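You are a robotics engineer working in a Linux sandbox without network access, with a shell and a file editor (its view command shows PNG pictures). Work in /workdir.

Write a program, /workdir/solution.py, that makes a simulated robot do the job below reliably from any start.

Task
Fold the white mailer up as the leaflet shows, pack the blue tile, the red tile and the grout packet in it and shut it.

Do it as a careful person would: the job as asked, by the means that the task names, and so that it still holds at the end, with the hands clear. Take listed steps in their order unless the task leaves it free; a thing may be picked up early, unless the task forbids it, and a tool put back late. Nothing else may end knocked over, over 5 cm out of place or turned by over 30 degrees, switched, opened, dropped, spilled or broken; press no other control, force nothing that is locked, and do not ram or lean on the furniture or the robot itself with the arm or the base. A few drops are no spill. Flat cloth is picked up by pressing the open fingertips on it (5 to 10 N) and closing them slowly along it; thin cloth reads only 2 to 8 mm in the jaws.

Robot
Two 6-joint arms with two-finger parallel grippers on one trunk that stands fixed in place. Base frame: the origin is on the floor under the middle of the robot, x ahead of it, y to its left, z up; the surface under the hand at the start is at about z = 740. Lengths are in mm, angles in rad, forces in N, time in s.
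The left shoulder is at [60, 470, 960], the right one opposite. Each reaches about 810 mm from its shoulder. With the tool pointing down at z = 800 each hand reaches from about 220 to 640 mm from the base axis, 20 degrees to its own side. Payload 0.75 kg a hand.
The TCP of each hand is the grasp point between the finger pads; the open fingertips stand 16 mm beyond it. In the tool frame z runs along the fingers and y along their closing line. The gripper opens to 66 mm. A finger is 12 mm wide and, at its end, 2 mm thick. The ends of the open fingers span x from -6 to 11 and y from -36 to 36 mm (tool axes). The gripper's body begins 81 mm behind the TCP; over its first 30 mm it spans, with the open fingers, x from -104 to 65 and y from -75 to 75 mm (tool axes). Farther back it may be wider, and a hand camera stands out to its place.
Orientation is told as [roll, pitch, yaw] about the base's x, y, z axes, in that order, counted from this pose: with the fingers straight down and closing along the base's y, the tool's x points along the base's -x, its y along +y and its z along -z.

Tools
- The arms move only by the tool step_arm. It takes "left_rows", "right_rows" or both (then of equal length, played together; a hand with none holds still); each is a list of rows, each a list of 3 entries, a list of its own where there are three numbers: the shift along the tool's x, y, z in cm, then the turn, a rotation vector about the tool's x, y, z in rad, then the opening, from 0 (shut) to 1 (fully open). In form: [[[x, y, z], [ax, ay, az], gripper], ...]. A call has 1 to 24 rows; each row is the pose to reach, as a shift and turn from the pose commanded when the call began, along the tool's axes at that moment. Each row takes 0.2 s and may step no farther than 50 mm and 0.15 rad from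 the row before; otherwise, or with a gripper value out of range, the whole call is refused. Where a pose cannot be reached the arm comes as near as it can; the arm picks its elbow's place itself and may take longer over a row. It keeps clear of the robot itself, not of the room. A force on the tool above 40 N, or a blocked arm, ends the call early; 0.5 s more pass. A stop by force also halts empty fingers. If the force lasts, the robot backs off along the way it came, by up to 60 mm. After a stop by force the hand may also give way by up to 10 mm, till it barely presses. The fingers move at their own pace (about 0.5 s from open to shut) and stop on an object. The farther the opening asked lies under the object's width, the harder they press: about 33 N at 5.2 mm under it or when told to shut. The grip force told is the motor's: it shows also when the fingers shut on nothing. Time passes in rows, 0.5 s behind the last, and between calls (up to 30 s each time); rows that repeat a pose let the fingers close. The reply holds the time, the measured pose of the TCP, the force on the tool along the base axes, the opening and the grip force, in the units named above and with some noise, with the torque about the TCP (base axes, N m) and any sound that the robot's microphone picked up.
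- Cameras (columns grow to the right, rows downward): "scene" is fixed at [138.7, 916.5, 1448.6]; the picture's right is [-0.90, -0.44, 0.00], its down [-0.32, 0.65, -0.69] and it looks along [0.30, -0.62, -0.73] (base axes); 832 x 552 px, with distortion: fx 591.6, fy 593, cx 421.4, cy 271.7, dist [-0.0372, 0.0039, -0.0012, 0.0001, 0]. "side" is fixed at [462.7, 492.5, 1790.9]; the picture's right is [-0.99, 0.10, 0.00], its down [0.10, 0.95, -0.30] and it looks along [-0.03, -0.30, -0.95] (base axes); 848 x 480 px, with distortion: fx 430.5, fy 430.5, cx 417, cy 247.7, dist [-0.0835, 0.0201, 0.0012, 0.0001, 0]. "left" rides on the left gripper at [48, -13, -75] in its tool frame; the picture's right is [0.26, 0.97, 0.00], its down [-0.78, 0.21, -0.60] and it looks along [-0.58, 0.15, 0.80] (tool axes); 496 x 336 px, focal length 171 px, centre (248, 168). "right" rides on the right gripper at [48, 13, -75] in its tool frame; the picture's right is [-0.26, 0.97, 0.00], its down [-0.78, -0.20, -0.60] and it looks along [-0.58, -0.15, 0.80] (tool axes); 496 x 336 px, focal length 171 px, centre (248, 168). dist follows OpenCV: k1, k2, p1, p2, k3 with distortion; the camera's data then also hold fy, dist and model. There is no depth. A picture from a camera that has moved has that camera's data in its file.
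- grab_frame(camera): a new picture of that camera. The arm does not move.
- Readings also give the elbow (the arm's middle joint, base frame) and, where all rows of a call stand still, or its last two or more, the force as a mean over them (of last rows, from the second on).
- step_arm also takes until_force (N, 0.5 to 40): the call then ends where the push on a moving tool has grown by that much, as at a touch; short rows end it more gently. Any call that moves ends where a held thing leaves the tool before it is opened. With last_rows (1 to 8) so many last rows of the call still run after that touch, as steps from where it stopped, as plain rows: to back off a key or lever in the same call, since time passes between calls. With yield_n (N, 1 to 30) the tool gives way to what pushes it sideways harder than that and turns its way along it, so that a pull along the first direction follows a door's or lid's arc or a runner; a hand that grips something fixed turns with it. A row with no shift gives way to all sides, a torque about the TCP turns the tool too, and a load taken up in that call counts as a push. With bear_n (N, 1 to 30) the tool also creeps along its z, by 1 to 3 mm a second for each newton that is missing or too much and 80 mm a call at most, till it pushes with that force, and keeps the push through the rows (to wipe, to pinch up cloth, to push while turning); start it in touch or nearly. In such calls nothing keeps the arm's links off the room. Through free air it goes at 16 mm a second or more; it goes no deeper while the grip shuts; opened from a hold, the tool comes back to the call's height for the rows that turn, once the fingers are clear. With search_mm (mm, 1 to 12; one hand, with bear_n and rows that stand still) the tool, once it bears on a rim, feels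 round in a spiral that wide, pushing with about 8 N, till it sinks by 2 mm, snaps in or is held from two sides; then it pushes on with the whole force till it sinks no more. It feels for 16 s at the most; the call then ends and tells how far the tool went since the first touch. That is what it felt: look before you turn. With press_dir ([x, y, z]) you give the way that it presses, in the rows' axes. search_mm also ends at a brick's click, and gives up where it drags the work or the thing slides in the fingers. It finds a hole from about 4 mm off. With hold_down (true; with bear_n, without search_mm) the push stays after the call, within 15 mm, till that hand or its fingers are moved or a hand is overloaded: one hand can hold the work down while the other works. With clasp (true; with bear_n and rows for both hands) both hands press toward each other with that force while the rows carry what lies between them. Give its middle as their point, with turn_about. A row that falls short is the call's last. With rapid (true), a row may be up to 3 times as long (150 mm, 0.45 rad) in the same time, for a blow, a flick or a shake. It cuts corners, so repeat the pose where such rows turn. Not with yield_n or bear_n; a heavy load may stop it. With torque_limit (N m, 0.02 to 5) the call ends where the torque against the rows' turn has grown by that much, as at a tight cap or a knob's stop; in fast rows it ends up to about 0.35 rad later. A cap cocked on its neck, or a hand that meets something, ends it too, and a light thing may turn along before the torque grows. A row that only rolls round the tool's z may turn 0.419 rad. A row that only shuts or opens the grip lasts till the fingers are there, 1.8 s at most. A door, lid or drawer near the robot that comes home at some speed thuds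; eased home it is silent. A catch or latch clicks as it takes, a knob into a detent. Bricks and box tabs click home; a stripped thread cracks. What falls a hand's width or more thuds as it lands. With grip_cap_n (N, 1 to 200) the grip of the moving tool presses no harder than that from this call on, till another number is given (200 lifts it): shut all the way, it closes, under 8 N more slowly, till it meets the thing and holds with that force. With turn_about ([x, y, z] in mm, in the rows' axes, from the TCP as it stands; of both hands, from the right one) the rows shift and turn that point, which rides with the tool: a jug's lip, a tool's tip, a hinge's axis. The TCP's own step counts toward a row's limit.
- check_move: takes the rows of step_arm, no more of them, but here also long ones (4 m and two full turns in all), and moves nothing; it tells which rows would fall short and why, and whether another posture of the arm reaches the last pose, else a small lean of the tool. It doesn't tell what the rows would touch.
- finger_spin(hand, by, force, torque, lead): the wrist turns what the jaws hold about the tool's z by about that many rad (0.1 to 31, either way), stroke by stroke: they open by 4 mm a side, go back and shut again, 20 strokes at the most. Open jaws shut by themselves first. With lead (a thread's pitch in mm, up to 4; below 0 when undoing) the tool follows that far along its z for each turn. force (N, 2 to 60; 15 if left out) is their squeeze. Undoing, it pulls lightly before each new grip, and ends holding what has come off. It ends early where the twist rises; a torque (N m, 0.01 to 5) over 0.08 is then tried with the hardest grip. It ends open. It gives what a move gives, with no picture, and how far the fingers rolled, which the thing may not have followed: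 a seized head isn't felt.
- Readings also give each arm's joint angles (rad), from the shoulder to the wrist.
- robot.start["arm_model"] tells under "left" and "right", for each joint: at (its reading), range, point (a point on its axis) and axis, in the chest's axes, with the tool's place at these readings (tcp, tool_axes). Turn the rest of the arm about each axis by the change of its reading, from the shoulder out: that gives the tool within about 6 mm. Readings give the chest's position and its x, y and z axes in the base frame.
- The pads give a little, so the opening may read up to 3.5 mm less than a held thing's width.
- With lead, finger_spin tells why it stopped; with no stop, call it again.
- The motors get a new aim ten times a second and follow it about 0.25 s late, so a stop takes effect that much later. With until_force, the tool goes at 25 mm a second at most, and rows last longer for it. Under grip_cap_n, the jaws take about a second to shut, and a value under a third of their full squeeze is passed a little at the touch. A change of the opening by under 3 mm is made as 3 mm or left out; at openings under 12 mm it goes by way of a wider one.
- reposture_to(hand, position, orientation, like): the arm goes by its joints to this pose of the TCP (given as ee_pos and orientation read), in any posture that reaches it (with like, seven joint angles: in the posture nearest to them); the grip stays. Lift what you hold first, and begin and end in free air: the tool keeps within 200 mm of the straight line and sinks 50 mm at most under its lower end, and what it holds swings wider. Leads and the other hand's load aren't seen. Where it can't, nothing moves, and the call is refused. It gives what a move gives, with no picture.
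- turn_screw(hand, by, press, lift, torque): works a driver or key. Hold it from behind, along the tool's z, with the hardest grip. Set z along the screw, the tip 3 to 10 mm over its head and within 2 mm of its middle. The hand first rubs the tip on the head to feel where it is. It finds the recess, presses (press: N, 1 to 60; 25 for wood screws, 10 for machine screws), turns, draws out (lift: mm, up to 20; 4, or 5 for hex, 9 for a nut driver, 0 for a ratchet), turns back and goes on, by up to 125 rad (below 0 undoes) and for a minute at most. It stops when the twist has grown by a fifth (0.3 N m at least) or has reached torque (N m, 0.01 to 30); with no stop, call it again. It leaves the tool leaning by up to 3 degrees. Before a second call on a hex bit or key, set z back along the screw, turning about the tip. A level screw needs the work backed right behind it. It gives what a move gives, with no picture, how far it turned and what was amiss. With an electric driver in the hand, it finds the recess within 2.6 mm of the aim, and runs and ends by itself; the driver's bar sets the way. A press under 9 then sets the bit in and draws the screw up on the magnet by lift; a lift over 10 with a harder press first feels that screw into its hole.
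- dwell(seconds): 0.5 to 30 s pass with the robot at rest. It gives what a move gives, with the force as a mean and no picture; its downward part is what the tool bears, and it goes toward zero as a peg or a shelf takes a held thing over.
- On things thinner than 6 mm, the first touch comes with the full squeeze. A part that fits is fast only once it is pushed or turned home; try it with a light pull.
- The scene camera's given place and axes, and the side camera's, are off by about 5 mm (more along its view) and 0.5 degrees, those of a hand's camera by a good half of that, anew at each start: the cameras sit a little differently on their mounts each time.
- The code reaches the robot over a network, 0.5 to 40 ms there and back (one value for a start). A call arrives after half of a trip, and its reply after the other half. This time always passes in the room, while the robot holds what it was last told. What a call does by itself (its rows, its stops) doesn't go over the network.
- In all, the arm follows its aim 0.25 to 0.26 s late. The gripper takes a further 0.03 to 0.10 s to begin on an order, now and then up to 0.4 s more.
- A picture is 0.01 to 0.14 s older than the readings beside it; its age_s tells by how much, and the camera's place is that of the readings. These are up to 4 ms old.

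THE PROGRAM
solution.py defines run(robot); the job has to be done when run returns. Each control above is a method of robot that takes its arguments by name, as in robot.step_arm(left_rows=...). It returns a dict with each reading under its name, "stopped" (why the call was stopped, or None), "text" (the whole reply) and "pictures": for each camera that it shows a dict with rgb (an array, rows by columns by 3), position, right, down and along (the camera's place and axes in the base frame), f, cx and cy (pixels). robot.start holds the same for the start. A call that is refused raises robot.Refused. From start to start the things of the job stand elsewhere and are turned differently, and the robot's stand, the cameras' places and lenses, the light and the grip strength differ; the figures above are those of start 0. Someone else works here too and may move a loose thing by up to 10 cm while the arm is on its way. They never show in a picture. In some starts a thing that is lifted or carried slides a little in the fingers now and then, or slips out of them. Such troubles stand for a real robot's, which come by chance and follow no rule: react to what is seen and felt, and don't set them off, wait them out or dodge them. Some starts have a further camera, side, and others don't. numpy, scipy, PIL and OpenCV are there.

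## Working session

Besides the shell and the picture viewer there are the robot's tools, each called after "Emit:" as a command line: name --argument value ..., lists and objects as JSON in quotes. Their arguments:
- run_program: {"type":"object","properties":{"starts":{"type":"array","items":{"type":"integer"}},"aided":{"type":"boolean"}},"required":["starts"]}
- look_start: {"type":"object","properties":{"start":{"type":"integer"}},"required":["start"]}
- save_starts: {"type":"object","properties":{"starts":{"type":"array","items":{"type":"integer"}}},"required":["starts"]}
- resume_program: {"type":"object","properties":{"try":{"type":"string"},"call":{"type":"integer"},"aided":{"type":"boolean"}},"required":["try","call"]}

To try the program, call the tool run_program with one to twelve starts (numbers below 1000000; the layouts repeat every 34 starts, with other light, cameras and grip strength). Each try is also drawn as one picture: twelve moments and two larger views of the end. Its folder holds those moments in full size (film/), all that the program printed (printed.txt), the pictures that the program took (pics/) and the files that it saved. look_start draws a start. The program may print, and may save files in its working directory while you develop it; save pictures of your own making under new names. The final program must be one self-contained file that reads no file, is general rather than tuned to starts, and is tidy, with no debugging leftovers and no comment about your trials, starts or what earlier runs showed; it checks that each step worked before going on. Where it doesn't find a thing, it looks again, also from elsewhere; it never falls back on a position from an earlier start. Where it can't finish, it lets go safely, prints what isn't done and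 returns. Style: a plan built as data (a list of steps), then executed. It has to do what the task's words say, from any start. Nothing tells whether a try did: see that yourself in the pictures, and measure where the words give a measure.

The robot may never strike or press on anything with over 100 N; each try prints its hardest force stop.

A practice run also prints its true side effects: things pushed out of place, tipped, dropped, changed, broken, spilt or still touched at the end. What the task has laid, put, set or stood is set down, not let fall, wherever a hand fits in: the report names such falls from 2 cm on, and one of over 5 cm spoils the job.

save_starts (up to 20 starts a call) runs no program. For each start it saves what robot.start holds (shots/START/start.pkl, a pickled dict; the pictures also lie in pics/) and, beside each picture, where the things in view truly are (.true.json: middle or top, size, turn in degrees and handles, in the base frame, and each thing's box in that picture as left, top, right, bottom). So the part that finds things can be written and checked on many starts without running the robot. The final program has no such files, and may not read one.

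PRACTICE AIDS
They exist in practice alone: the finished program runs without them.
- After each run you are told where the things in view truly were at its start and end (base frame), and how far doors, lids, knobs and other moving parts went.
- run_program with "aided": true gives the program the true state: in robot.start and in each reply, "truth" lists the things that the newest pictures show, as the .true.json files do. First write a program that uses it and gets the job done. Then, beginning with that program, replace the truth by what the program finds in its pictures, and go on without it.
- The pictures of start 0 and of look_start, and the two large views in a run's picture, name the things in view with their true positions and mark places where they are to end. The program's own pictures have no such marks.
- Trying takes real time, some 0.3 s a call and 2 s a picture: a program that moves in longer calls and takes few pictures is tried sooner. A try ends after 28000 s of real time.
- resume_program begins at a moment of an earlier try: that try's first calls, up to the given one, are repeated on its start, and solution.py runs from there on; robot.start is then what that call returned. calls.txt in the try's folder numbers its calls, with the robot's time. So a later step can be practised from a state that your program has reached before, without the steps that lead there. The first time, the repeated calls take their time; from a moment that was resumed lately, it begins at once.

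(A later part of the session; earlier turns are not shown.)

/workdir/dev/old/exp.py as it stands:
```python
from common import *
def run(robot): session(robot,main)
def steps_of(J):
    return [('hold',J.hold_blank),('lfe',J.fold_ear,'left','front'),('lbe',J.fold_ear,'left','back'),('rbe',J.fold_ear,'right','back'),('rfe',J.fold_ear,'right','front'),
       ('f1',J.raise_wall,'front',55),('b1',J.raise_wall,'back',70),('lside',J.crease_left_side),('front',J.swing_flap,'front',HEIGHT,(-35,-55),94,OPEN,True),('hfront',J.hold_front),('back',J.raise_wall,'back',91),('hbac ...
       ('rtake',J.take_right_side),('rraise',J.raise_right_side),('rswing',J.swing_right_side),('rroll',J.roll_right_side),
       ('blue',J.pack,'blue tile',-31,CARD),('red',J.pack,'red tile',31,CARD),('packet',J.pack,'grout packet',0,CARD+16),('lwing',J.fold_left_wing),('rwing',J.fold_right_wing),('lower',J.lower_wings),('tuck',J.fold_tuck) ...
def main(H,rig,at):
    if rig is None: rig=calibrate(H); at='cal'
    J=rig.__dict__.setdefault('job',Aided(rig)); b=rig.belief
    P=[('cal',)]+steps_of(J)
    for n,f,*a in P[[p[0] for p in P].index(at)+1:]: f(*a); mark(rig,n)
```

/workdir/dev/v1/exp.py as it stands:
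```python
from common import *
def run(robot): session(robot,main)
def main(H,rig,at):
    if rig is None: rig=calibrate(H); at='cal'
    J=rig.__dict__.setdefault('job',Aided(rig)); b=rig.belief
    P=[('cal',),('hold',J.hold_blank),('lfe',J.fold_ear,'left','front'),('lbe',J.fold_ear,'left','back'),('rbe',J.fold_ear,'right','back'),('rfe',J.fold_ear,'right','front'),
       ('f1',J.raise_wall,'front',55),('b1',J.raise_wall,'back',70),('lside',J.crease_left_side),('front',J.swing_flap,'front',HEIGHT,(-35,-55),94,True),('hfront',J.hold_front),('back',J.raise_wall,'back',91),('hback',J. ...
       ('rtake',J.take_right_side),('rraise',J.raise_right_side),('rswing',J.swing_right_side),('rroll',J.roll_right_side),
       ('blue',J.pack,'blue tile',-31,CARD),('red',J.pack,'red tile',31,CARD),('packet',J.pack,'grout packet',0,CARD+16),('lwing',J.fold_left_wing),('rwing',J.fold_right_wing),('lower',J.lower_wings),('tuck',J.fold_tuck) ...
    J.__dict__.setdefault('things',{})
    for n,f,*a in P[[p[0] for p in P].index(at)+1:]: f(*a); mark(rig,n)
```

Emit:
run_program --starts '[20,16,32,0,2,4]' --aided true

```text
start 20: the program ran to its end; ended at 906 s after 551 calls; force stops 0; side effects: none; picture: runs/070_start20/film.png
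truly, at the start (base frame, mm): white mailer middle [400.0, 218.0, 741.0], turned -62.0 degrees; blue tile middle [470.0, -253.0, 757.0], turned -61.0 degrees; white mailer inside top [403.0, 219.0, 742.0], turned -62.0 degrees; red tile middle [545.0, -214.0, 757.0], turned -61.0 degrees; grout packet middle [621.0, -175.0, 758.0], turned -66.0 degrees; white mailer right front ear middle [373.0, 67.0, 741.0], turned to -0.0 degrees (shut 90.0, open 0.0); white mailer front wall middle [316.0, 173.0, 741.0], turned to 0.0 degrees (shut 90.0, open 0.0); sample board middle [545.0, -214.0, 744.0], turned -63.0 degrees; white mailer right outer wall middle [460.0, 103.0, 741.0], turned to 0.0 degrees (shut 90.0, open 0.0); white mailer right wall top middle [477.0, 70.0, 741.0], turned to 0.0 degrees (shut 90.0, open 0.0); white mailer right inner wall middle [494.0, 39.0, 741.0], turned to 0.0 degrees (shut 90.0, open 0.0); white mailer left front ear middle [261.0, 281.0, 741.0], turned to -0.0 degrees (shut 90.0, open 0.0); white mailer right back ear middle [539.0, 154.0, 741.0], turned to 0.0 degrees (shut 90.0, open 0.0); white mailer back wall middle [484.0, 262.0, 741.0], turned to -0.0 degrees (shut 90.0, open 0.0); white mailer left outer wall middle [339.0, 332.0, 741.0], turned to -0.0 degrees (shut 90.0, open 0.0); white mailer left wall top middle [322.0, 365.0, 741.0], turned to 0.0 degrees (shut 90.0, open 0.0)
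truly, at the end (base frame, mm): white mailer left wall top middle [357.0, 374.0, 809.0], turned to 89.1 degrees (shut 90.0, open 0.0); white mailer left outer wall middle [357.0, 376.0, 775.0], turned to 89.6 degrees (shut 90.0, open 0.0); white mailer left inner wall middle [357.0, 371.0, 776.0], turned to 90.6 degrees (shut 90.0, open 0.0); white mailer lid middle [355.0, 280.0, 807.0], turned to 90.8 degrees (shut 90.0, open 0.0); white mailer front wall middle [293.0, 282.0, 775.0], turned to 89.2 degrees (shut 90.0, open 0.0); white mailer tuck flap middle [295.0, 282.0, 774.0], turned to 88.8 degrees (shut 90.0, open 0.0); white mailer back wall middle [415.0, 279.0, 775.0], turned to 91.1 degrees (shut 90.0, open 0.0); sample board middle [545.0, -214.0, 744.0], turned -63.0 degrees; white mailer right wall top middle [352.0, 187.0, 809.0], turned to 87.4 degrees (shut 90.0, open 0.0); white mailer right lid wing middle [352.0, 193.0, 781.0], turned to 89.2 degrees (shut 90.0, open 0.0); white mailer right inner wall middle [353.0, 190.0, 776.0], turned to 92.0 degrees (shut 90.0, open 0.0); white mailer right outer wall middle [352.0, 184.0, 775.0], turned to 89.6 degrees (shut 90.0, open 0.0)
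truly, parts that move: white mailer right front ear turns from 90 (shut) to 0 (open) degrees: -0 at the start, -0 to 143.6 on the way, 89.5 at the end; white mailer front wall turns from 90 (shut) to 0 (open) degrees: 0 at the start, 0 to 91.7 on the way, 89.2 at the end; white mailer right outer wall turns from 90 (shut) to 0 (open) degrees: 0 at the start, -1.7 to 90.3 on the way, 89.6 at the end; white mailer right wall top turns from 90 (shut) to 0 (open) degrees: 0 at the start, -0.3 to 100.8 on the way, 87.4 at the end; white mailer right inner wall turns from 90 (shut) to 0 (open) degrees: 0 at the start, 0 to 104.3 on the way, 92 at the end; white mailer left front ear turns from 90 (shut) to 0 (open) degrees: -0 at the start, -0 to 145.3 on the way, 89.6 at the end; white mailer right back ear turns from 90 (shut) to 0 (open) degrees: 0 at the start, 0 to 142.3 on the way, 89.5 at the end; white mailer back wall turns from 90 (shut) to 0 (open) degrees: -0 at the start, -0.2 to 91.2 on the way, 91.1 at the end

start 16: the program ran to its end; ended at 97 s after 56 calls; force stops 1, the hardest at 40 N; side effects: sample board was pushed out of place; picture: runs/070_start16/film.png
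truly, at the start (base frame, mm): white mailer middle [448.0, 349.0, 741.0], turned -77.0 degrees; blue tile middle [400.0, 31.0, 757.0], turned 176.0 degrees; white mailer inside top [452.0, 350.0, 742.0], turned -77.0 degrees; red tile middle [391.0, -54.0, 757.0], turned 176.0 degrees; grout packet middle [383.0, -138.0, 758.0], turned 171.0 degrees; white mailer front wall middle [356.0, 328.0, 741.0], turned to 0.0 degrees (shut 90.0, open 0.0); white mailer right front ear middle [385.0, 210.0, 741.0], turned to -0.0 degrees (shut 90.0, open 0.0); white mailer left front ear middle [329.0, 446.0, 741.0], turned to -0.0 degrees (shut 90.0, open 0.0); white mailer right outer wall middle [478.0, 223.0, 741.0], turned to 0.0 degrees (shut 90.0, open 0.0); white mailer left outer wall middle [418.0, 476.0, 741.0], turned to -0.0 degrees (shut 90.0, open 0.0); white mailer back wall middle [540.0, 371.0, 741.0], turned to -0.0 degrees (shut 90.0, open 0.0); white mailer right wall top middle [486.0, 188.0, 741.0], turned to 0.0 degrees (shut 90.0, open 0.0); white mailer left wall top middle [410.0, 511.0, 741.0], turned to 0.0 degrees (shut 90.0, open 0.0); white mailer right back ear middle [567.0, 253.0, 741.0], turned to 0.0 degrees (shut 90.0, open 0.0); white mailer left back ear middle [511.0, 488.0, 741.0], turned to 0.0 degrees (shut 90.0, open 0.0); white mailer right inner wall middle [494.0, 153.0, 741.0], turned to 0.0 degrees (shut 90.0, open 0.0)
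truly, at the end (base frame, mm): white mailer middle [448.0, 348.0, 741.0], turned -77.0 degrees; blue tile middle [394.0, -28.0, 757.0], turned 175.0 degrees; white mailer inside top [452.0, 349.0, 742.0], turned -77.0 degrees; red tile middle [384.0, -113.0, 757.0], turned 175.0 degrees; grout packet middle [373.0, -197.0, 758.0], turned 170.0 degrees; white mailer left front ear middle [330.0, 443.0, 749.0], turned to 17.9 degrees (shut 90.0, open 0.0); white mailer left outer wall middle [418.0, 475.0, 741.0], turned to 0.0 degrees (shut 90.0, open 0.0); white mailer left wall top middle [410.0, 510.0, 741.0], turned to -0.0 degrees (shut 90.0, open 0.0); white mailer front wall middle [356.0, 326.0, 741.0], turned to 0.0 degrees (shut 90.0, open 0.0); white mailer left inner wall middle [401.0, 545.0, 741.0], turned to -0.0 degrees (shut 90.0, open 0.0); white mailer left back ear middle [511.0, 487.0, 741.0], turned to 0.0 degrees (shut 90.0, open 0.0); white mailer back wall middle [541.0, 370.0, 741.0], turned to -0.0 degrees (shut 90.0, open 0.0); white mailer right front ear middle [386.0, 209.0, 741.0], turned to 0.0 degrees (shut 90.0, open 0.0); white mailer right outer wall middle [479.0, 222.0, 741.0], turned to -0.0 degrees (shut 90.0, open 0.0); white mailer left lid wing middle [607.0, 503.0, 741.0], turned to 0.0 degrees (shut 90.0, open 0.0); sample board middle [384.0, -113.0, 744.0], turned 173.0 degrees
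truly, parts that move: white mailer front wall turns from 90 (shut) to 0 (open) degrees: 0 at the start, 0 to 0 on the way, 0 at the end; white mailer right front ear turns from 90 (shut) to 0 (open) degrees: -0 at the start, -0 to -0 on the way, 0 at the end; white mailer left front ear turns from 90 (shut) to 0 (open) degrees: -0 at the start, -0 to 42.4 on the way, 17.9 at the end; white mailer right outer wall turns from 90 (shut) to 0 (open) degrees: 0 at the start, 0 to 0 on the way, -0 at the end; white mailer left outer wall turns from 90 (shut) to 0 (open) degrees: -0 at the start, -0 to -0 on the way, 0 at the end; white mailer back wall turns from 90 (shut) to 0 (open) degrees: -0 at the start, -0 to -0 on the way, -0 at the end; white mailer right wall top turns from 90 (shut) to 0 (open) degrees: 0 at the start, 0 to 0 on the way, 0 at the end; white mailer left wall top turns from 90 (shut) to 0 (open) degrees: 0 at the start, 0 to 0 on the way, -0 at the end
Could not slide the mailer between the hands: stopped in row 13 (left hand): the force on the tool passed its limit at 40 N (the readings are from after the stop); the commanded pose is now the measured one

start 32: the program ran to its end; ended at 92 s after 51 calls; force stops 1, the hardest at 44 N; side effects: none; picture: runs/070_start32/film.png
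truly, at the start (base frame, mm): white mailer middle [385.0, 296.0, 741.0], turned -96.0 degrees; blue tile middle [348.0, -29.0, 757.0], turned -162.0 degrees; white mailer inside top [389.0, 295.0, 742.0], turned -96.0 degrees; red tile middle [372.0, -111.0, 757.0], turned -162.0 degrees; grout packet middle [395.0, -192.0, 758.0], turned -167.0 degrees; white mailer back wall middle [480.0, 286.0, 741.0], turned to -0.0 degrees (shut 90.0, open 0.0); sample board middle [372.0, -111.0, 744.0], turned -164.0 degrees; white mailer right outer wall middle [372.0, 166.0, 741.0], turned to 0.0 degrees (shut 90.0, open 0.0); white mailer front wall middle [291.0, 305.0, 741.0], turned to 0.0 degrees (shut 90.0, open 0.0); white mailer right back ear middle [466.0, 166.0, 741.0], turned to 0.0 degrees (shut 90.0, open 0.0); white mailer right wall top middle [369.0, 130.0, 741.0], turned to 0.0 degrees (shut 90.0, open 0.0); white mailer right front ear middle [280.0, 185.0, 741.0], turned to -0.0 degrees (shut 90.0, open 0.0); white mailer left outer wall middle [398.0, 425.0, 741.0], turned to -0.0 degrees (shut 90.0, open 0.0); white mailer left back ear middle [490.0, 407.0, 741.0], turned to 0.0 degrees (shut 90.0, open 0.0); white mailer right inner wall middle [365.0, 95.0, 741.0], turned to 0.0 degrees (shut 90.0, open 0.0); white mailer lid middle [573.0, 277.0, 741.0], turned to 0.0 degrees (shut 90.0, open 0.0)
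truly, at the end (base frame, mm): white mailer middle [385.0, 296.0, 741.0], turned -96.0 degrees; blue tile middle [348.0, -29.0, 757.0], turned -162.0 degrees; white mailer inside top [389.0, 295.0, 742.0], turned -96.0 degrees; red tile middle [372.0, -111.0, 757.0], turned -162.0 degrees; grout packet middle [395.0, -192.0, 758.0], turned -167.0 degrees; white mailer left front ear middle [305.0, 425.0, 745.0], turned to 8.4 degrees (shut 90.0, open 0.0); white mailer left outer wall middle [399.0, 425.0, 741.0], turned to 0.0 degrees (shut 90.0, open 0.0); white mailer left wall top middle [402.0, 461.0, 741.0], turned to -0.0 degrees (shut 90.0, open 0.0); white mailer front wall middle [291.0, 306.0, 741.0], turned to -0.0 degrees (shut 90.0, open 0.0); white mailer left inner wall middle [406.0, 497.0, 741.0], turned to -0.0 degrees (shut 90.0, open 0.0); white mailer left back ear middle [491.0, 406.0, 741.0], turned to 0.0 degrees (shut 90.0, open 0.0); white mailer back wall middle [480.0, 286.0, 741.0], turned to -0.0 degrees (shut 90.0, open 0.0); white mailer right front ear middle [280.0, 185.0, 741.0], turned to 0.0 degrees (shut 90.0, open 0.0); white mailer right outer wall middle [372.0, 167.0, 741.0], turned to 0.0 degrees (shut 90.0, open 0.0); sample board middle [372.0, -111.0, 744.0], turned -164.0 degrees; white mailer left lid wing middle [586.0, 389.0, 741.0], turned to 0.0 degrees (shut 90.0, open 0.0)
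truly, parts that move: white mailer back wall turns from 90 (shut) to 0 (open) degrees: -0 at the start, -0 to -0 on the way, -0 at the end; white mailer right outer wall turns from 90 (shut) to 0 (open) degrees: 0 at the start, 0 to 0 on the way, 0 at the end; white mailer front wall turns from 90 (shut) to 0 (open) degrees: 0 at the start, 0 to 0 on the way, -0 at the end; white mailer right back ear turns from 90 (shut) to 0 (open) degrees: 0 at the start, 0 to 0 on the way, 0 at the end; white mailer right wall top turns from 90 (shut) to 0 (open) degrees: 0 at the start, 0 to 0 on the way, 0 at the end; white mailer right front ear turns from 90 (shut) to 0 (open) degrees: -0 at the start, -0 to -0 on the way, 0 at the end; white mailer left outer wall turns from 90 (shut) to 0 (open) degrees: -0 at the start, -0 to -0 on the way, 0 at the end; white mailer left back ear turns from 90 (shut) to 0 (open) degrees: 0 at the start, 0 to 0 on the way, 0 at the end
Could not slide the mailer between the hands: stopped in row 11 (left hand): the force on the tool passed its limit at 44 N (the readings are from after the stop); the commanded pose is now the measured one

start 0: the program ran to its end; ended at 564 s after 342 calls; force stops 0; side effects: sample box right inner is still touched; picture: runs/070_start0/film.png
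truly, at the start (base frame, mm): white mailer middle [350.0, 358.0, 741.0], turned -59.0 degrees; blue tile middle [375.0, 4.0, 757.0], turned -146.0 degrees; white mailer inside top [354.0, 360.0, 742.0], turned -59.0 degrees; red tile middle [421.0, -68.0, 757.0], turned -146.0 degrees; grout packet middle [466.0, -140.0, 758.0], turned -151.0 degrees; sample board middle [421.0, -68.0, 744.0], turned -148.0 degrees; white mailer front wall middle [270.0, 309.0, 741.0], turned to 0.0 degrees (shut 90.0, open 0.0); white mailer back wall middle [432.0, 407.0, 741.0], turned to -0.0 degrees (shut 90.0, open 0.0); white mailer right front ear middle [333.0, 206.0, 741.0], turned to -0.0 degrees (shut 90.0, open 0.0); white mailer right outer wall middle [418.0, 247.0, 741.0], turned to 0.0 degrees (shut 90.0, open 0.0); white mailer right inner wall middle [455.0, 185.0, 741.0], turned to 0.0 degrees (shut 90.0, open 0.0); white mailer left outer wall middle [283.0, 469.0, 741.0], turned to -0.0 degrees (shut 90.0, open 0.0); white mailer left front ear middle [208.0, 413.0, 741.0], turned to -0.0 degrees (shut 90.0, open 0.0); white mailer right wall top middle [437.0, 216.0, 741.0], turned to 0.0 degrees (shut 90.0, open 0.0); white mailer right back ear middle [493.0, 303.0, 741.0], turned to 0.0 degrees (shut 90.0, open 0.0); white mailer left back ear middle [368.0, 510.0, 741.0], turned to 0.0 degrees (shut 90.0, open 0.0)
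truly, at the end (base frame, mm): white mailer middle [352.0, 292.0, 741.0], turned -93.0 degrees; blue tile middle [392.0, -22.0, 757.0], turned -146.0 degrees; white mailer inside top [356.0, 291.0, 742.0], turned -93.0 degrees; red tile middle [437.0, -94.0, 757.0], turned -146.0 degrees; grout packet middle [482.0, -166.0, 758.0], turned -151.0 degrees; white mailer right inner wall middle [349.0, 230.0, 820.0], turned to 21.4 degrees (shut 90.0, open 0.0); white mailer right wall top middle [347.0, 195.0, 810.0], turned to 56.6 degrees (shut 90.0, open 0.0); white mailer left wall top middle [357.0, 385.0, 809.0], turned to 88.7 degrees (shut 90.0, open 0.0); white mailer right front ear middle [313.0, 200.0, 774.0], turned to 89.4 degrees (shut 90.0, open 0.0); white mailer right outer wall middle [347.0, 195.0, 775.0], turned to 87.9 degrees (shut 90.0, open 0.0); white mailer left inner wall middle [357.0, 383.0, 776.0], turned to 91.6 degrees (shut 90.0, open 0.0); white mailer left outer wall middle [358.0, 387.0, 775.0], turned to 89.6 degrees (shut 90.0, open 0.0); white mailer right back ear middle [381.0, 196.0, 774.0], turned to 89.4 degrees (shut 90.0, open 0.0); white mailer left back ear middle [391.0, 383.0, 774.0], turned to 89.6 degrees (shut 90.0, open 0.0); white mailer front wall middle [291.0, 295.0, 775.0], turned to 89.6 degrees (shut 90.0, open 0.0); white mailer back wall middle [414.0, 288.0, 775.0], turned to 89.4 degrees (shut 90.0, open 0.0)
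truly, parts that move: white mailer front wall turns from 90 (shut) to 0 (open) degrees: 0 at the start, -0.1 to 91.7 on the way, 89.6 at the end; white mailer back wall turns from 90 (shut) to 0 (open) degrees: -0 at the start, -0 to 91.2 on the way, 89.4 at the end; white mailer right front ear turns from 90 (shut) to 0 (open) degrees: -0 at the start, -0 to 146 on the way, 89.4 at the end; white mailer right outer wall turns from 90 (shut) to 0 (open) degrees: 0 at the start, -2.3 to 88.1 on the way, 87.9 at the end; white mailer right inner wall turns from 90 (shut) to 0 (open) degrees: 0 at the start, 0 to 21.9 on the way, 21.4 at the end; white mailer left outer wall turns from 90 (shut) to 0 (open) degrees: -0 at the start, -0 to 109.4 on the way, 89.6 at the end; white mailer left front ear turns from 90 (shut) to 0 (open) degrees: -0 at the start, -0 to 145.5 on the way, 89.5 at the end; white mailer right wall top turns from 90 (shut) to 0 (open) degrees: 0 at the start, -0.2 to 56.6 on the way, 56.6 at the end
Could not roll in the right side: the left hand has no room to work

start 2: the program ran to its end; ended at 108 s after 62 calls; force stops 1, the hardest at 40 N; side effects: none; picture: runs/070_start2/film.png
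truly, at the start (base frame, mm): white mailer middle [321.0, 255.0, 741.0], turned -92.0 degrees; blue tile middle [444.0, -240.0, 757.0], turned -1.0 degrees; white mailer inside top [325.0, 255.0, 742.0], turned -92.0 degrees; red tile middle [449.0, -155.0, 757.0], turned -1.0 degrees; grout packet middle [454.0, -70.0, 758.0], turned -7.0 degrees; white mailer back wall middle [416.0, 252.0, 741.0], turned to -0.0 degrees (shut 90.0, open 0.0); white mailer left back ear middle [418.0, 373.0, 741.0], turned to 0.0 degrees (shut 90.0, open 0.0); white mailer left outer wall middle [325.0, 385.0, 741.0], turned to -0.0 degrees (shut 90.0, open 0.0); white mailer front wall middle [226.0, 258.0, 741.0], turned to 0.0 degrees (shut 90.0, open 0.0); white mailer right back ear middle [410.0, 131.0, 741.0], turned to 0.0 degrees (shut 90.0, open 0.0); white mailer lid middle [510.0, 249.0, 741.0], turned to 0.0 degrees (shut 90.0, open 0.0); white mailer right outer wall middle [317.0, 125.0, 741.0], turned to 0.0 degrees (shut 90.0, open 0.0); white mailer left wall top middle [327.0, 421.0, 741.0], turned to 0.0 degrees (shut 90.0, open 0.0); white mailer left front ear middle [232.0, 379.0, 741.0], turned to -0.0 degrees (shut 90.0, open 0.0); white mailer left lid wing middle [515.0, 362.0, 741.0], turned to 0.0 degrees (shut 90.0, open 0.0); white mailer right wall top middle [315.0, 89.0, 741.0], turned to 0.0 degrees (shut 90.0, open 0.0)
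truly, at the end (base frame, mm): white mailer middle [322.0, 251.0, 741.0], turned -91.0 degrees; blue tile middle [444.0, -240.0, 757.0], turned -1.0 degrees; white mailer inside top [326.0, 251.0, 742.0], turned -91.0 degrees; red tile middle [449.0, -155.0, 757.0], turned -1.0 degrees; grout packet middle [454.0, -70.0, 758.0], turned -7.0 degrees; white mailer left front ear middle [231.0, 373.0, 749.0], turned to 17.0 degrees (shut 90.0, open 0.0); white mailer left outer wall middle [325.0, 381.0, 741.0], turned to 0.0 degrees (shut 90.0, open 0.0); white mailer left wall top middle [326.0, 417.0, 741.0], turned to -0.0 degrees (shut 90.0, open 0.0); white mailer front wall middle [227.0, 253.0, 741.0], turned to 0.0 degrees (shut 90.0, open 0.0); white mailer left inner wall middle [326.0, 453.0, 741.0], turned to -0.0 degrees (shut 90.0, open 0.0); white mailer left back ear middle [418.0, 370.0, 741.0], turned to 0.1 degrees (shut 90.0, open 0.0); white mailer back wall middle [417.0, 249.0, 741.0], turned to -0.0 degrees (shut 90.0, open 0.0); white mailer right front ear middle [226.0, 133.0, 741.0], turned to 0.0 degrees (shut 90.0, open 0.0); white mailer right outer wall middle [319.0, 121.0, 741.0], turned to 0.0 degrees (shut 90.0, open 0.0); white mailer left lid wing middle [515.0, 360.0, 741.0], turned to 0.1 degrees (shut 90.0, open 0.0); sample board middle [449.0, -155.0, 744.0], turned -4.0 degrees
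truly, parts that move: white mailer back wall turns from 90 (shut) to 0 (open) degrees: -0 at the start, -0 to -0 on the way, -0 at the end; white mailer left back ear turns from 90 (shut) to 0 (open) degrees: 0 at the start, 0 to 0.1 on the way, 0.1 at the end; white mailer left outer wall turns from 90 (shut) to 0 (open) degrees: -0 at the start, -0 to -0 on the way, 0 at the end; white mailer front wall turns from 90 (shut) to 0 (open) degrees: 0 at the start, 0 to 0 on the way, 0 at the end; white mailer right back ear turns from 90 (shut) to 0 (open) degrees: 0 at the start, 0 to 0 on the way, 0 at the end; white mailer lid turns from 90 (shut) to 0 (open) degrees: 0 at the start, 0 to 0 on the way, 0 at the end; white mailer right outer wall turns from 90 (shut) to 0 (open) degrees: 0 at the start, 0 to 0 on the way, 0 at the end; white mailer left wall top turns from 90 (shut) to 0 (open) degrees: 0 at the start, 0 to 0 on the way, -0 at the end
Could not slide the mailer between the hands: stopped in row 12 (left hand): the force on the tool passed its limit at 40 N (the readings are from after the stop); the commanded pose is now the measured one

start 4: the program ran to its end; ended at 83 s after 46 calls; force stops 1, the hardest at 40 N; side effects: none; picture: runs/070_start4/film.png
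truly, at the start (base frame, mm): white mailer middle [347.0, 235.0, 741.0], turned -98.0 degrees; blue tile middle [442.0, -256.0, 757.0], turned 15.0 degrees; white mailer inside top [351.0, 235.0, 742.0], turned -98.0 degrees; red tile middle [423.0, -173.0, 757.0], turned 15.0 degrees; grout packet middle [404.0, -91.0, 758.0], turned 10.0 degrees; sample board middle [423.0, -173.0, 744.0], turned 13.0 degrees; white mailer right outer wall middle [328.0, 107.0, 741.0], turned to 0.0 degrees (shut 90.0, open 0.0); white mailer right wall top middle [322.0, 71.0, 741.0], turned to 0.0 degrees (shut 90.0, open 0.0); white mailer right front ear middle [237.0, 130.0, 741.0], turned to -0.0 degrees (shut 90.0, open 0.0); white mailer right inner wall middle [317.0, 35.0, 741.0], turned to 0.0 degrees (shut 90.0, open 0.0); white mailer right back ear middle [422.0, 102.0, 741.0], turned to 0.0 degrees (shut 90.0, open 0.0); white mailer front wall middle [253.0, 249.0, 741.0], turned to 0.0 degrees (shut 90.0, open 0.0); white mailer back wall middle [441.0, 221.0, 741.0], turned to -0.0 degrees (shut 90.0, open 0.0); white mailer right lid wing middle [518.0, 95.0, 741.0], turned to 0.0 degrees (shut 90.0, open 0.0); white mailer lid middle [534.0, 207.0, 741.0], turned to 0.0 degrees (shut 90.0, open 0.0); white mailer left outer wall middle [366.0, 364.0, 741.0], turned to -0.0 degrees (shut 90.0, open 0.0)
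truly, at the end (base frame, mm): white mailer middle [347.0, 232.0, 741.0], turned -98.0 degrees; blue tile middle [442.0, -256.0, 757.0], turned 15.0 degrees; white mailer inside top [351.0, 232.0, 742.0], turned -98.0 degrees; red tile middle [423.0, -173.0, 757.0], turned 15.0 degrees; grout packet middle [404.0, -91.0, 758.0], turned 10.0 degrees; white mailer left front ear middle [272.0, 365.0, 746.0], turned to 10.1 degrees (shut 90.0, open 0.0); white mailer left outer wall middle [366.0, 361.0, 741.0], turned to 0.0 degrees (shut 90.0, open 0.0); white mailer left wall top middle [371.0, 397.0, 741.0], turned to -0.0 degrees (shut 90.0, open 0.0); white mailer front wall middle [253.0, 246.0, 741.0], turned to -0.0 degrees (shut 90.0, open 0.0); white mailer left inner wall middle [376.0, 432.0, 741.0], turned to -0.0 degrees (shut 90.0, open 0.0); white mailer left back ear middle [457.0, 338.0, 741.0], turned to 0.0 degrees (shut 90.0, open 0.0); white mailer back wall middle [441.0, 219.0, 741.0], turned to -0.0 degrees (shut 90.0, open 0.0); white mailer right front ear middle [237.0, 127.0, 741.0], turned to 0.0 degrees (shut 90.0, open 0.0); sample board middle [423.0, -173.0, 744.0], turned 13.0 degrees; white mailer right outer wall middle [328.0, 104.0, 741.0], turned to -0.0 degrees (shut 90.0, open 0.0); white mailer left lid wing middle [552.0, 317.0, 741.0], turned to 0.0 degrees (shut 90.0, open 0.0)
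truly, parts that move: white mailer right outer wall turns from 90 (shut) to 0 (open) degrees: 0 at the start, 0 to 0 on the way, -0 at the end; white mailer right wall top turns from 90 (shut) to 0 (open) degrees: 0 at the start, 0 to 0 on the way, 0 at the end; white mailer right front ear turns from 90 (shut) to 0 (open) degrees: -0 at the start, -0 to -0 on the way, 0 at the end; white mailer right inner wall turns from 90 (shut) to 0 (open) degrees: 0 at the start, 0 to 0 on the way, 0 at the end; white mailer right back ear turns from 90 (shut) to 0 (open) degrees: 0 at the start, 0 to 0 on the way, 0 at the end; white mailer front wall turns from 90 (shut) to 0 (open) degrees: 0 at the start, 0 to 0 on the way, -0 at the end; white mailer back wall turns from 90 (shut) to 0 (open) degrees: -0 at the start, -0 to -0 on the way, -0 at the end; white mailer right lid wing turns from 90 (shut) to 0 (open) degrees: 0 at the start, 0 to 0 on the way, 0 at the end
Could not slide the mailer between the hands: stopped in row 10 (left hand): the force on the tool passed its limit at 40 N (the readings are from after the stop); the commanded pose is now the measured one
```

```bash
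cd /workdir; for s in 20 0 16 32 2 4; do echo "== $s"; awk '/MARK slide_mailer/{exit} /felt|tipped|slid|stopped in/{print}' runs/070_start$s/log.txt | grep -v PRINT | sed -E 's/  +/ /g; s/\[ /[/g' | cut -c1-120 | head -4; done; grep -h tipped runs/069_start{1,5,21}/log.txt runs/070_start{0,20}/log.txt | sed -E 's/.*F \[ *(.*)\] \|.*/\1/; s/ +/,/g' | tr '\n' ' '; W=-99 STOP=roll_right python3 dev/redo.py 70:0 400 2>&1 | head -12 | cut -c1-150
```

```text
== 20
44 felt 739.08 741.15 nipped 739.51 741.16 L [-122 88 0] miss [0.7 0.4 -0.6] g 54.2 F [5 5 5] | y=216
46 tipped L [-113 91 12] miss [-4.6 -2.8 0.9] g 49.0 F [6 6 7] | lbe=6 x=403
64 slid L [-106 110 42] miss [-0.1 1. 0.2] g 0.7 F [-6 -7 2] | x=356 y=260 yaw=-94
== 0
56 felt 739.26 741.14 nipped 739.80 741.41 L [-121 88 1] miss [0.5 -0.1 -1.1] g 54.9 F [1 3 6] | 
58 tipped L [-117 91 13] miss [-0.9 -2.7 0.1] g 49.2 F [1 4 10] | lbe=5 x=352
76 slid L [23 88 43] miss [0.4 -0.3 -0.4] g 0.8 F [-5 -6 2] | x=344 y=285 yaw=-94
== 16
53 felt 739.50 741.67 nipped 739.83 741.69 L [-122 -87 1] miss [0.5 -1.1 -1.2] g 54.4 F [-1 6 11] | 
 > 54 stopped in row 13 (left hand): the force on the tool passed its limit at 40 N (the readings are from after the sto
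== 32
48 felt 739.42 741.01 nipped 739.85 741.24 L [-121 -88 1] miss [0.1 0.2 -1.2] g 58.5 F [0 2 24] | 
 > 49 stopped in row 11 (left hand): the force on the tool passed its limit at 44 N (the readings are from after the sto
== 2
44 felt 739.38 741.22 nipped 739.71 741.37 L [-121 -72 1] miss [0.3 0.4 -1.1] g 54.4 F [1 0 9] | y=253
 > 45 stopped in row 11 (left hand): the held thing left the tool; the commanded pose is now the measured one
48 tipped L [-116 -71 16] miss [1.7 2.2 4.9] g 47.5 F [3 4 -8] | lfe=5
59 felt 739.21 741.43 nipped 739.57 741.46 L [-121 -72 1] miss [0.5 -0.1 -0.9] g 55.1 F [1 4 7] | 
== 4
43 felt 739.70 741.70 nipped 739.92 741.53 L [-121 -88 1] miss [-0.2 -0.3 -1.2] g 54.2 F [0 3 17] | y=233
 > 44 stopped in row 10 (left hand): the force on the tool passed its limit at 40 N (the readings are from after the sto
2,4,-8 -1,5,2 -3,-9,14 -3,-4,15 -4,-5,2 1,1,10 -1,7,3 -1,-10,14 -3,-6,16 -4,-7,6 0,6,1 -1,7,0 -3,3,6 -1,7,3 -1,-9,11 -3,-6,15 -2,-7,3 -2,-6,2 -3,-7,3 -2,-6,3 1,4,10 -5,1,14 1,-7,11 2,-3,5 -3,-5,4 6,6,7 -4,0,14 -1,-7,11 -2,-5,14 -6,-12,19 0 chose 0 None
0 PRINT Could not roll in the right side: the left hand has no room to work @roomiest:1141 < approach:1148 < roll_right_side:1817 
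342 swing_right_side
(-1, 18, 12) 18 [-4  0 36 24 24 19] (91, 3, 203, [-3, -55, -42]) q5 [0.6 0.6 0.9 0.9 0.7 0.5]
(-1, 18, 6) 19 [-4  8 28  9  9  3] (91, 3, 203, [7, -55, -43]) q5 [0.7 0.7 1.  1.  0.8 0.6]
(-1, 18, 0) 19 [-5 10 15 -3 -2 -8] (59, 127, 138, [-106, 15, -96]) q5 [0.8 0.8 1.1 1.1 0.9 0.7]
(-1, 10, 12) 18 [-5 -4 43 29 30 25] (91, 3, 203, [-11, -54, -41]) q5 [0.6 0.5 0.9 0.9 0.7 0.4]
(-1, 10, 6) 19 [-5  0 30 14 14 11] (91, 3, 203, [0, -55, -42]) q5 [0.7 0.6 1.  1.  0.8 0.6]
(-1, 10, 0) 19 [-5  7 16  0  0 -2] (91, 3, 203, [9, -55, -42]) q5 [0.8 0.7 1.1 1.  0.9 0.7]
(-1, 26, 12) 18 [-3  8 28 19 18 13] (91, 3, 203, [4, -56, -44]) q5 [0.6 0.6 1.  0.9 0.7 0.5]
(-1, 26, 6) 19 [-4 12 25  6  2  0] (91, 3, 203, [15, -56, -43]) q5 [0.7 0.7 1.  1.  0.8 0.6]
(-1, 26, 0) 19 [  0   5  10  -6  -8 -10] (59, 127, 138, [-98, 15, -96]) q5 [0.8 0.8 1.1 1.1 0.9 0.7]
```

```bash
cd /workdir; wc -l dev/parts/*.py; cat dev/exp.py
```

```text
  1014 dev/parts/a_core.py
   147 dev/parts/b_job.py
   154 dev/parts/c_start.py
   239 dev/parts/d_walls.py
   266 dev/parts/e_sides.py
   131 dev/parts/e_tow.py
   150 dev/parts/f_pack.py
   170 dev/parts/g_shut.py
   111 dev/parts/h_plan.py
  2382 total
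from harness import *
def run(robot): session(robot,fails=0)
```

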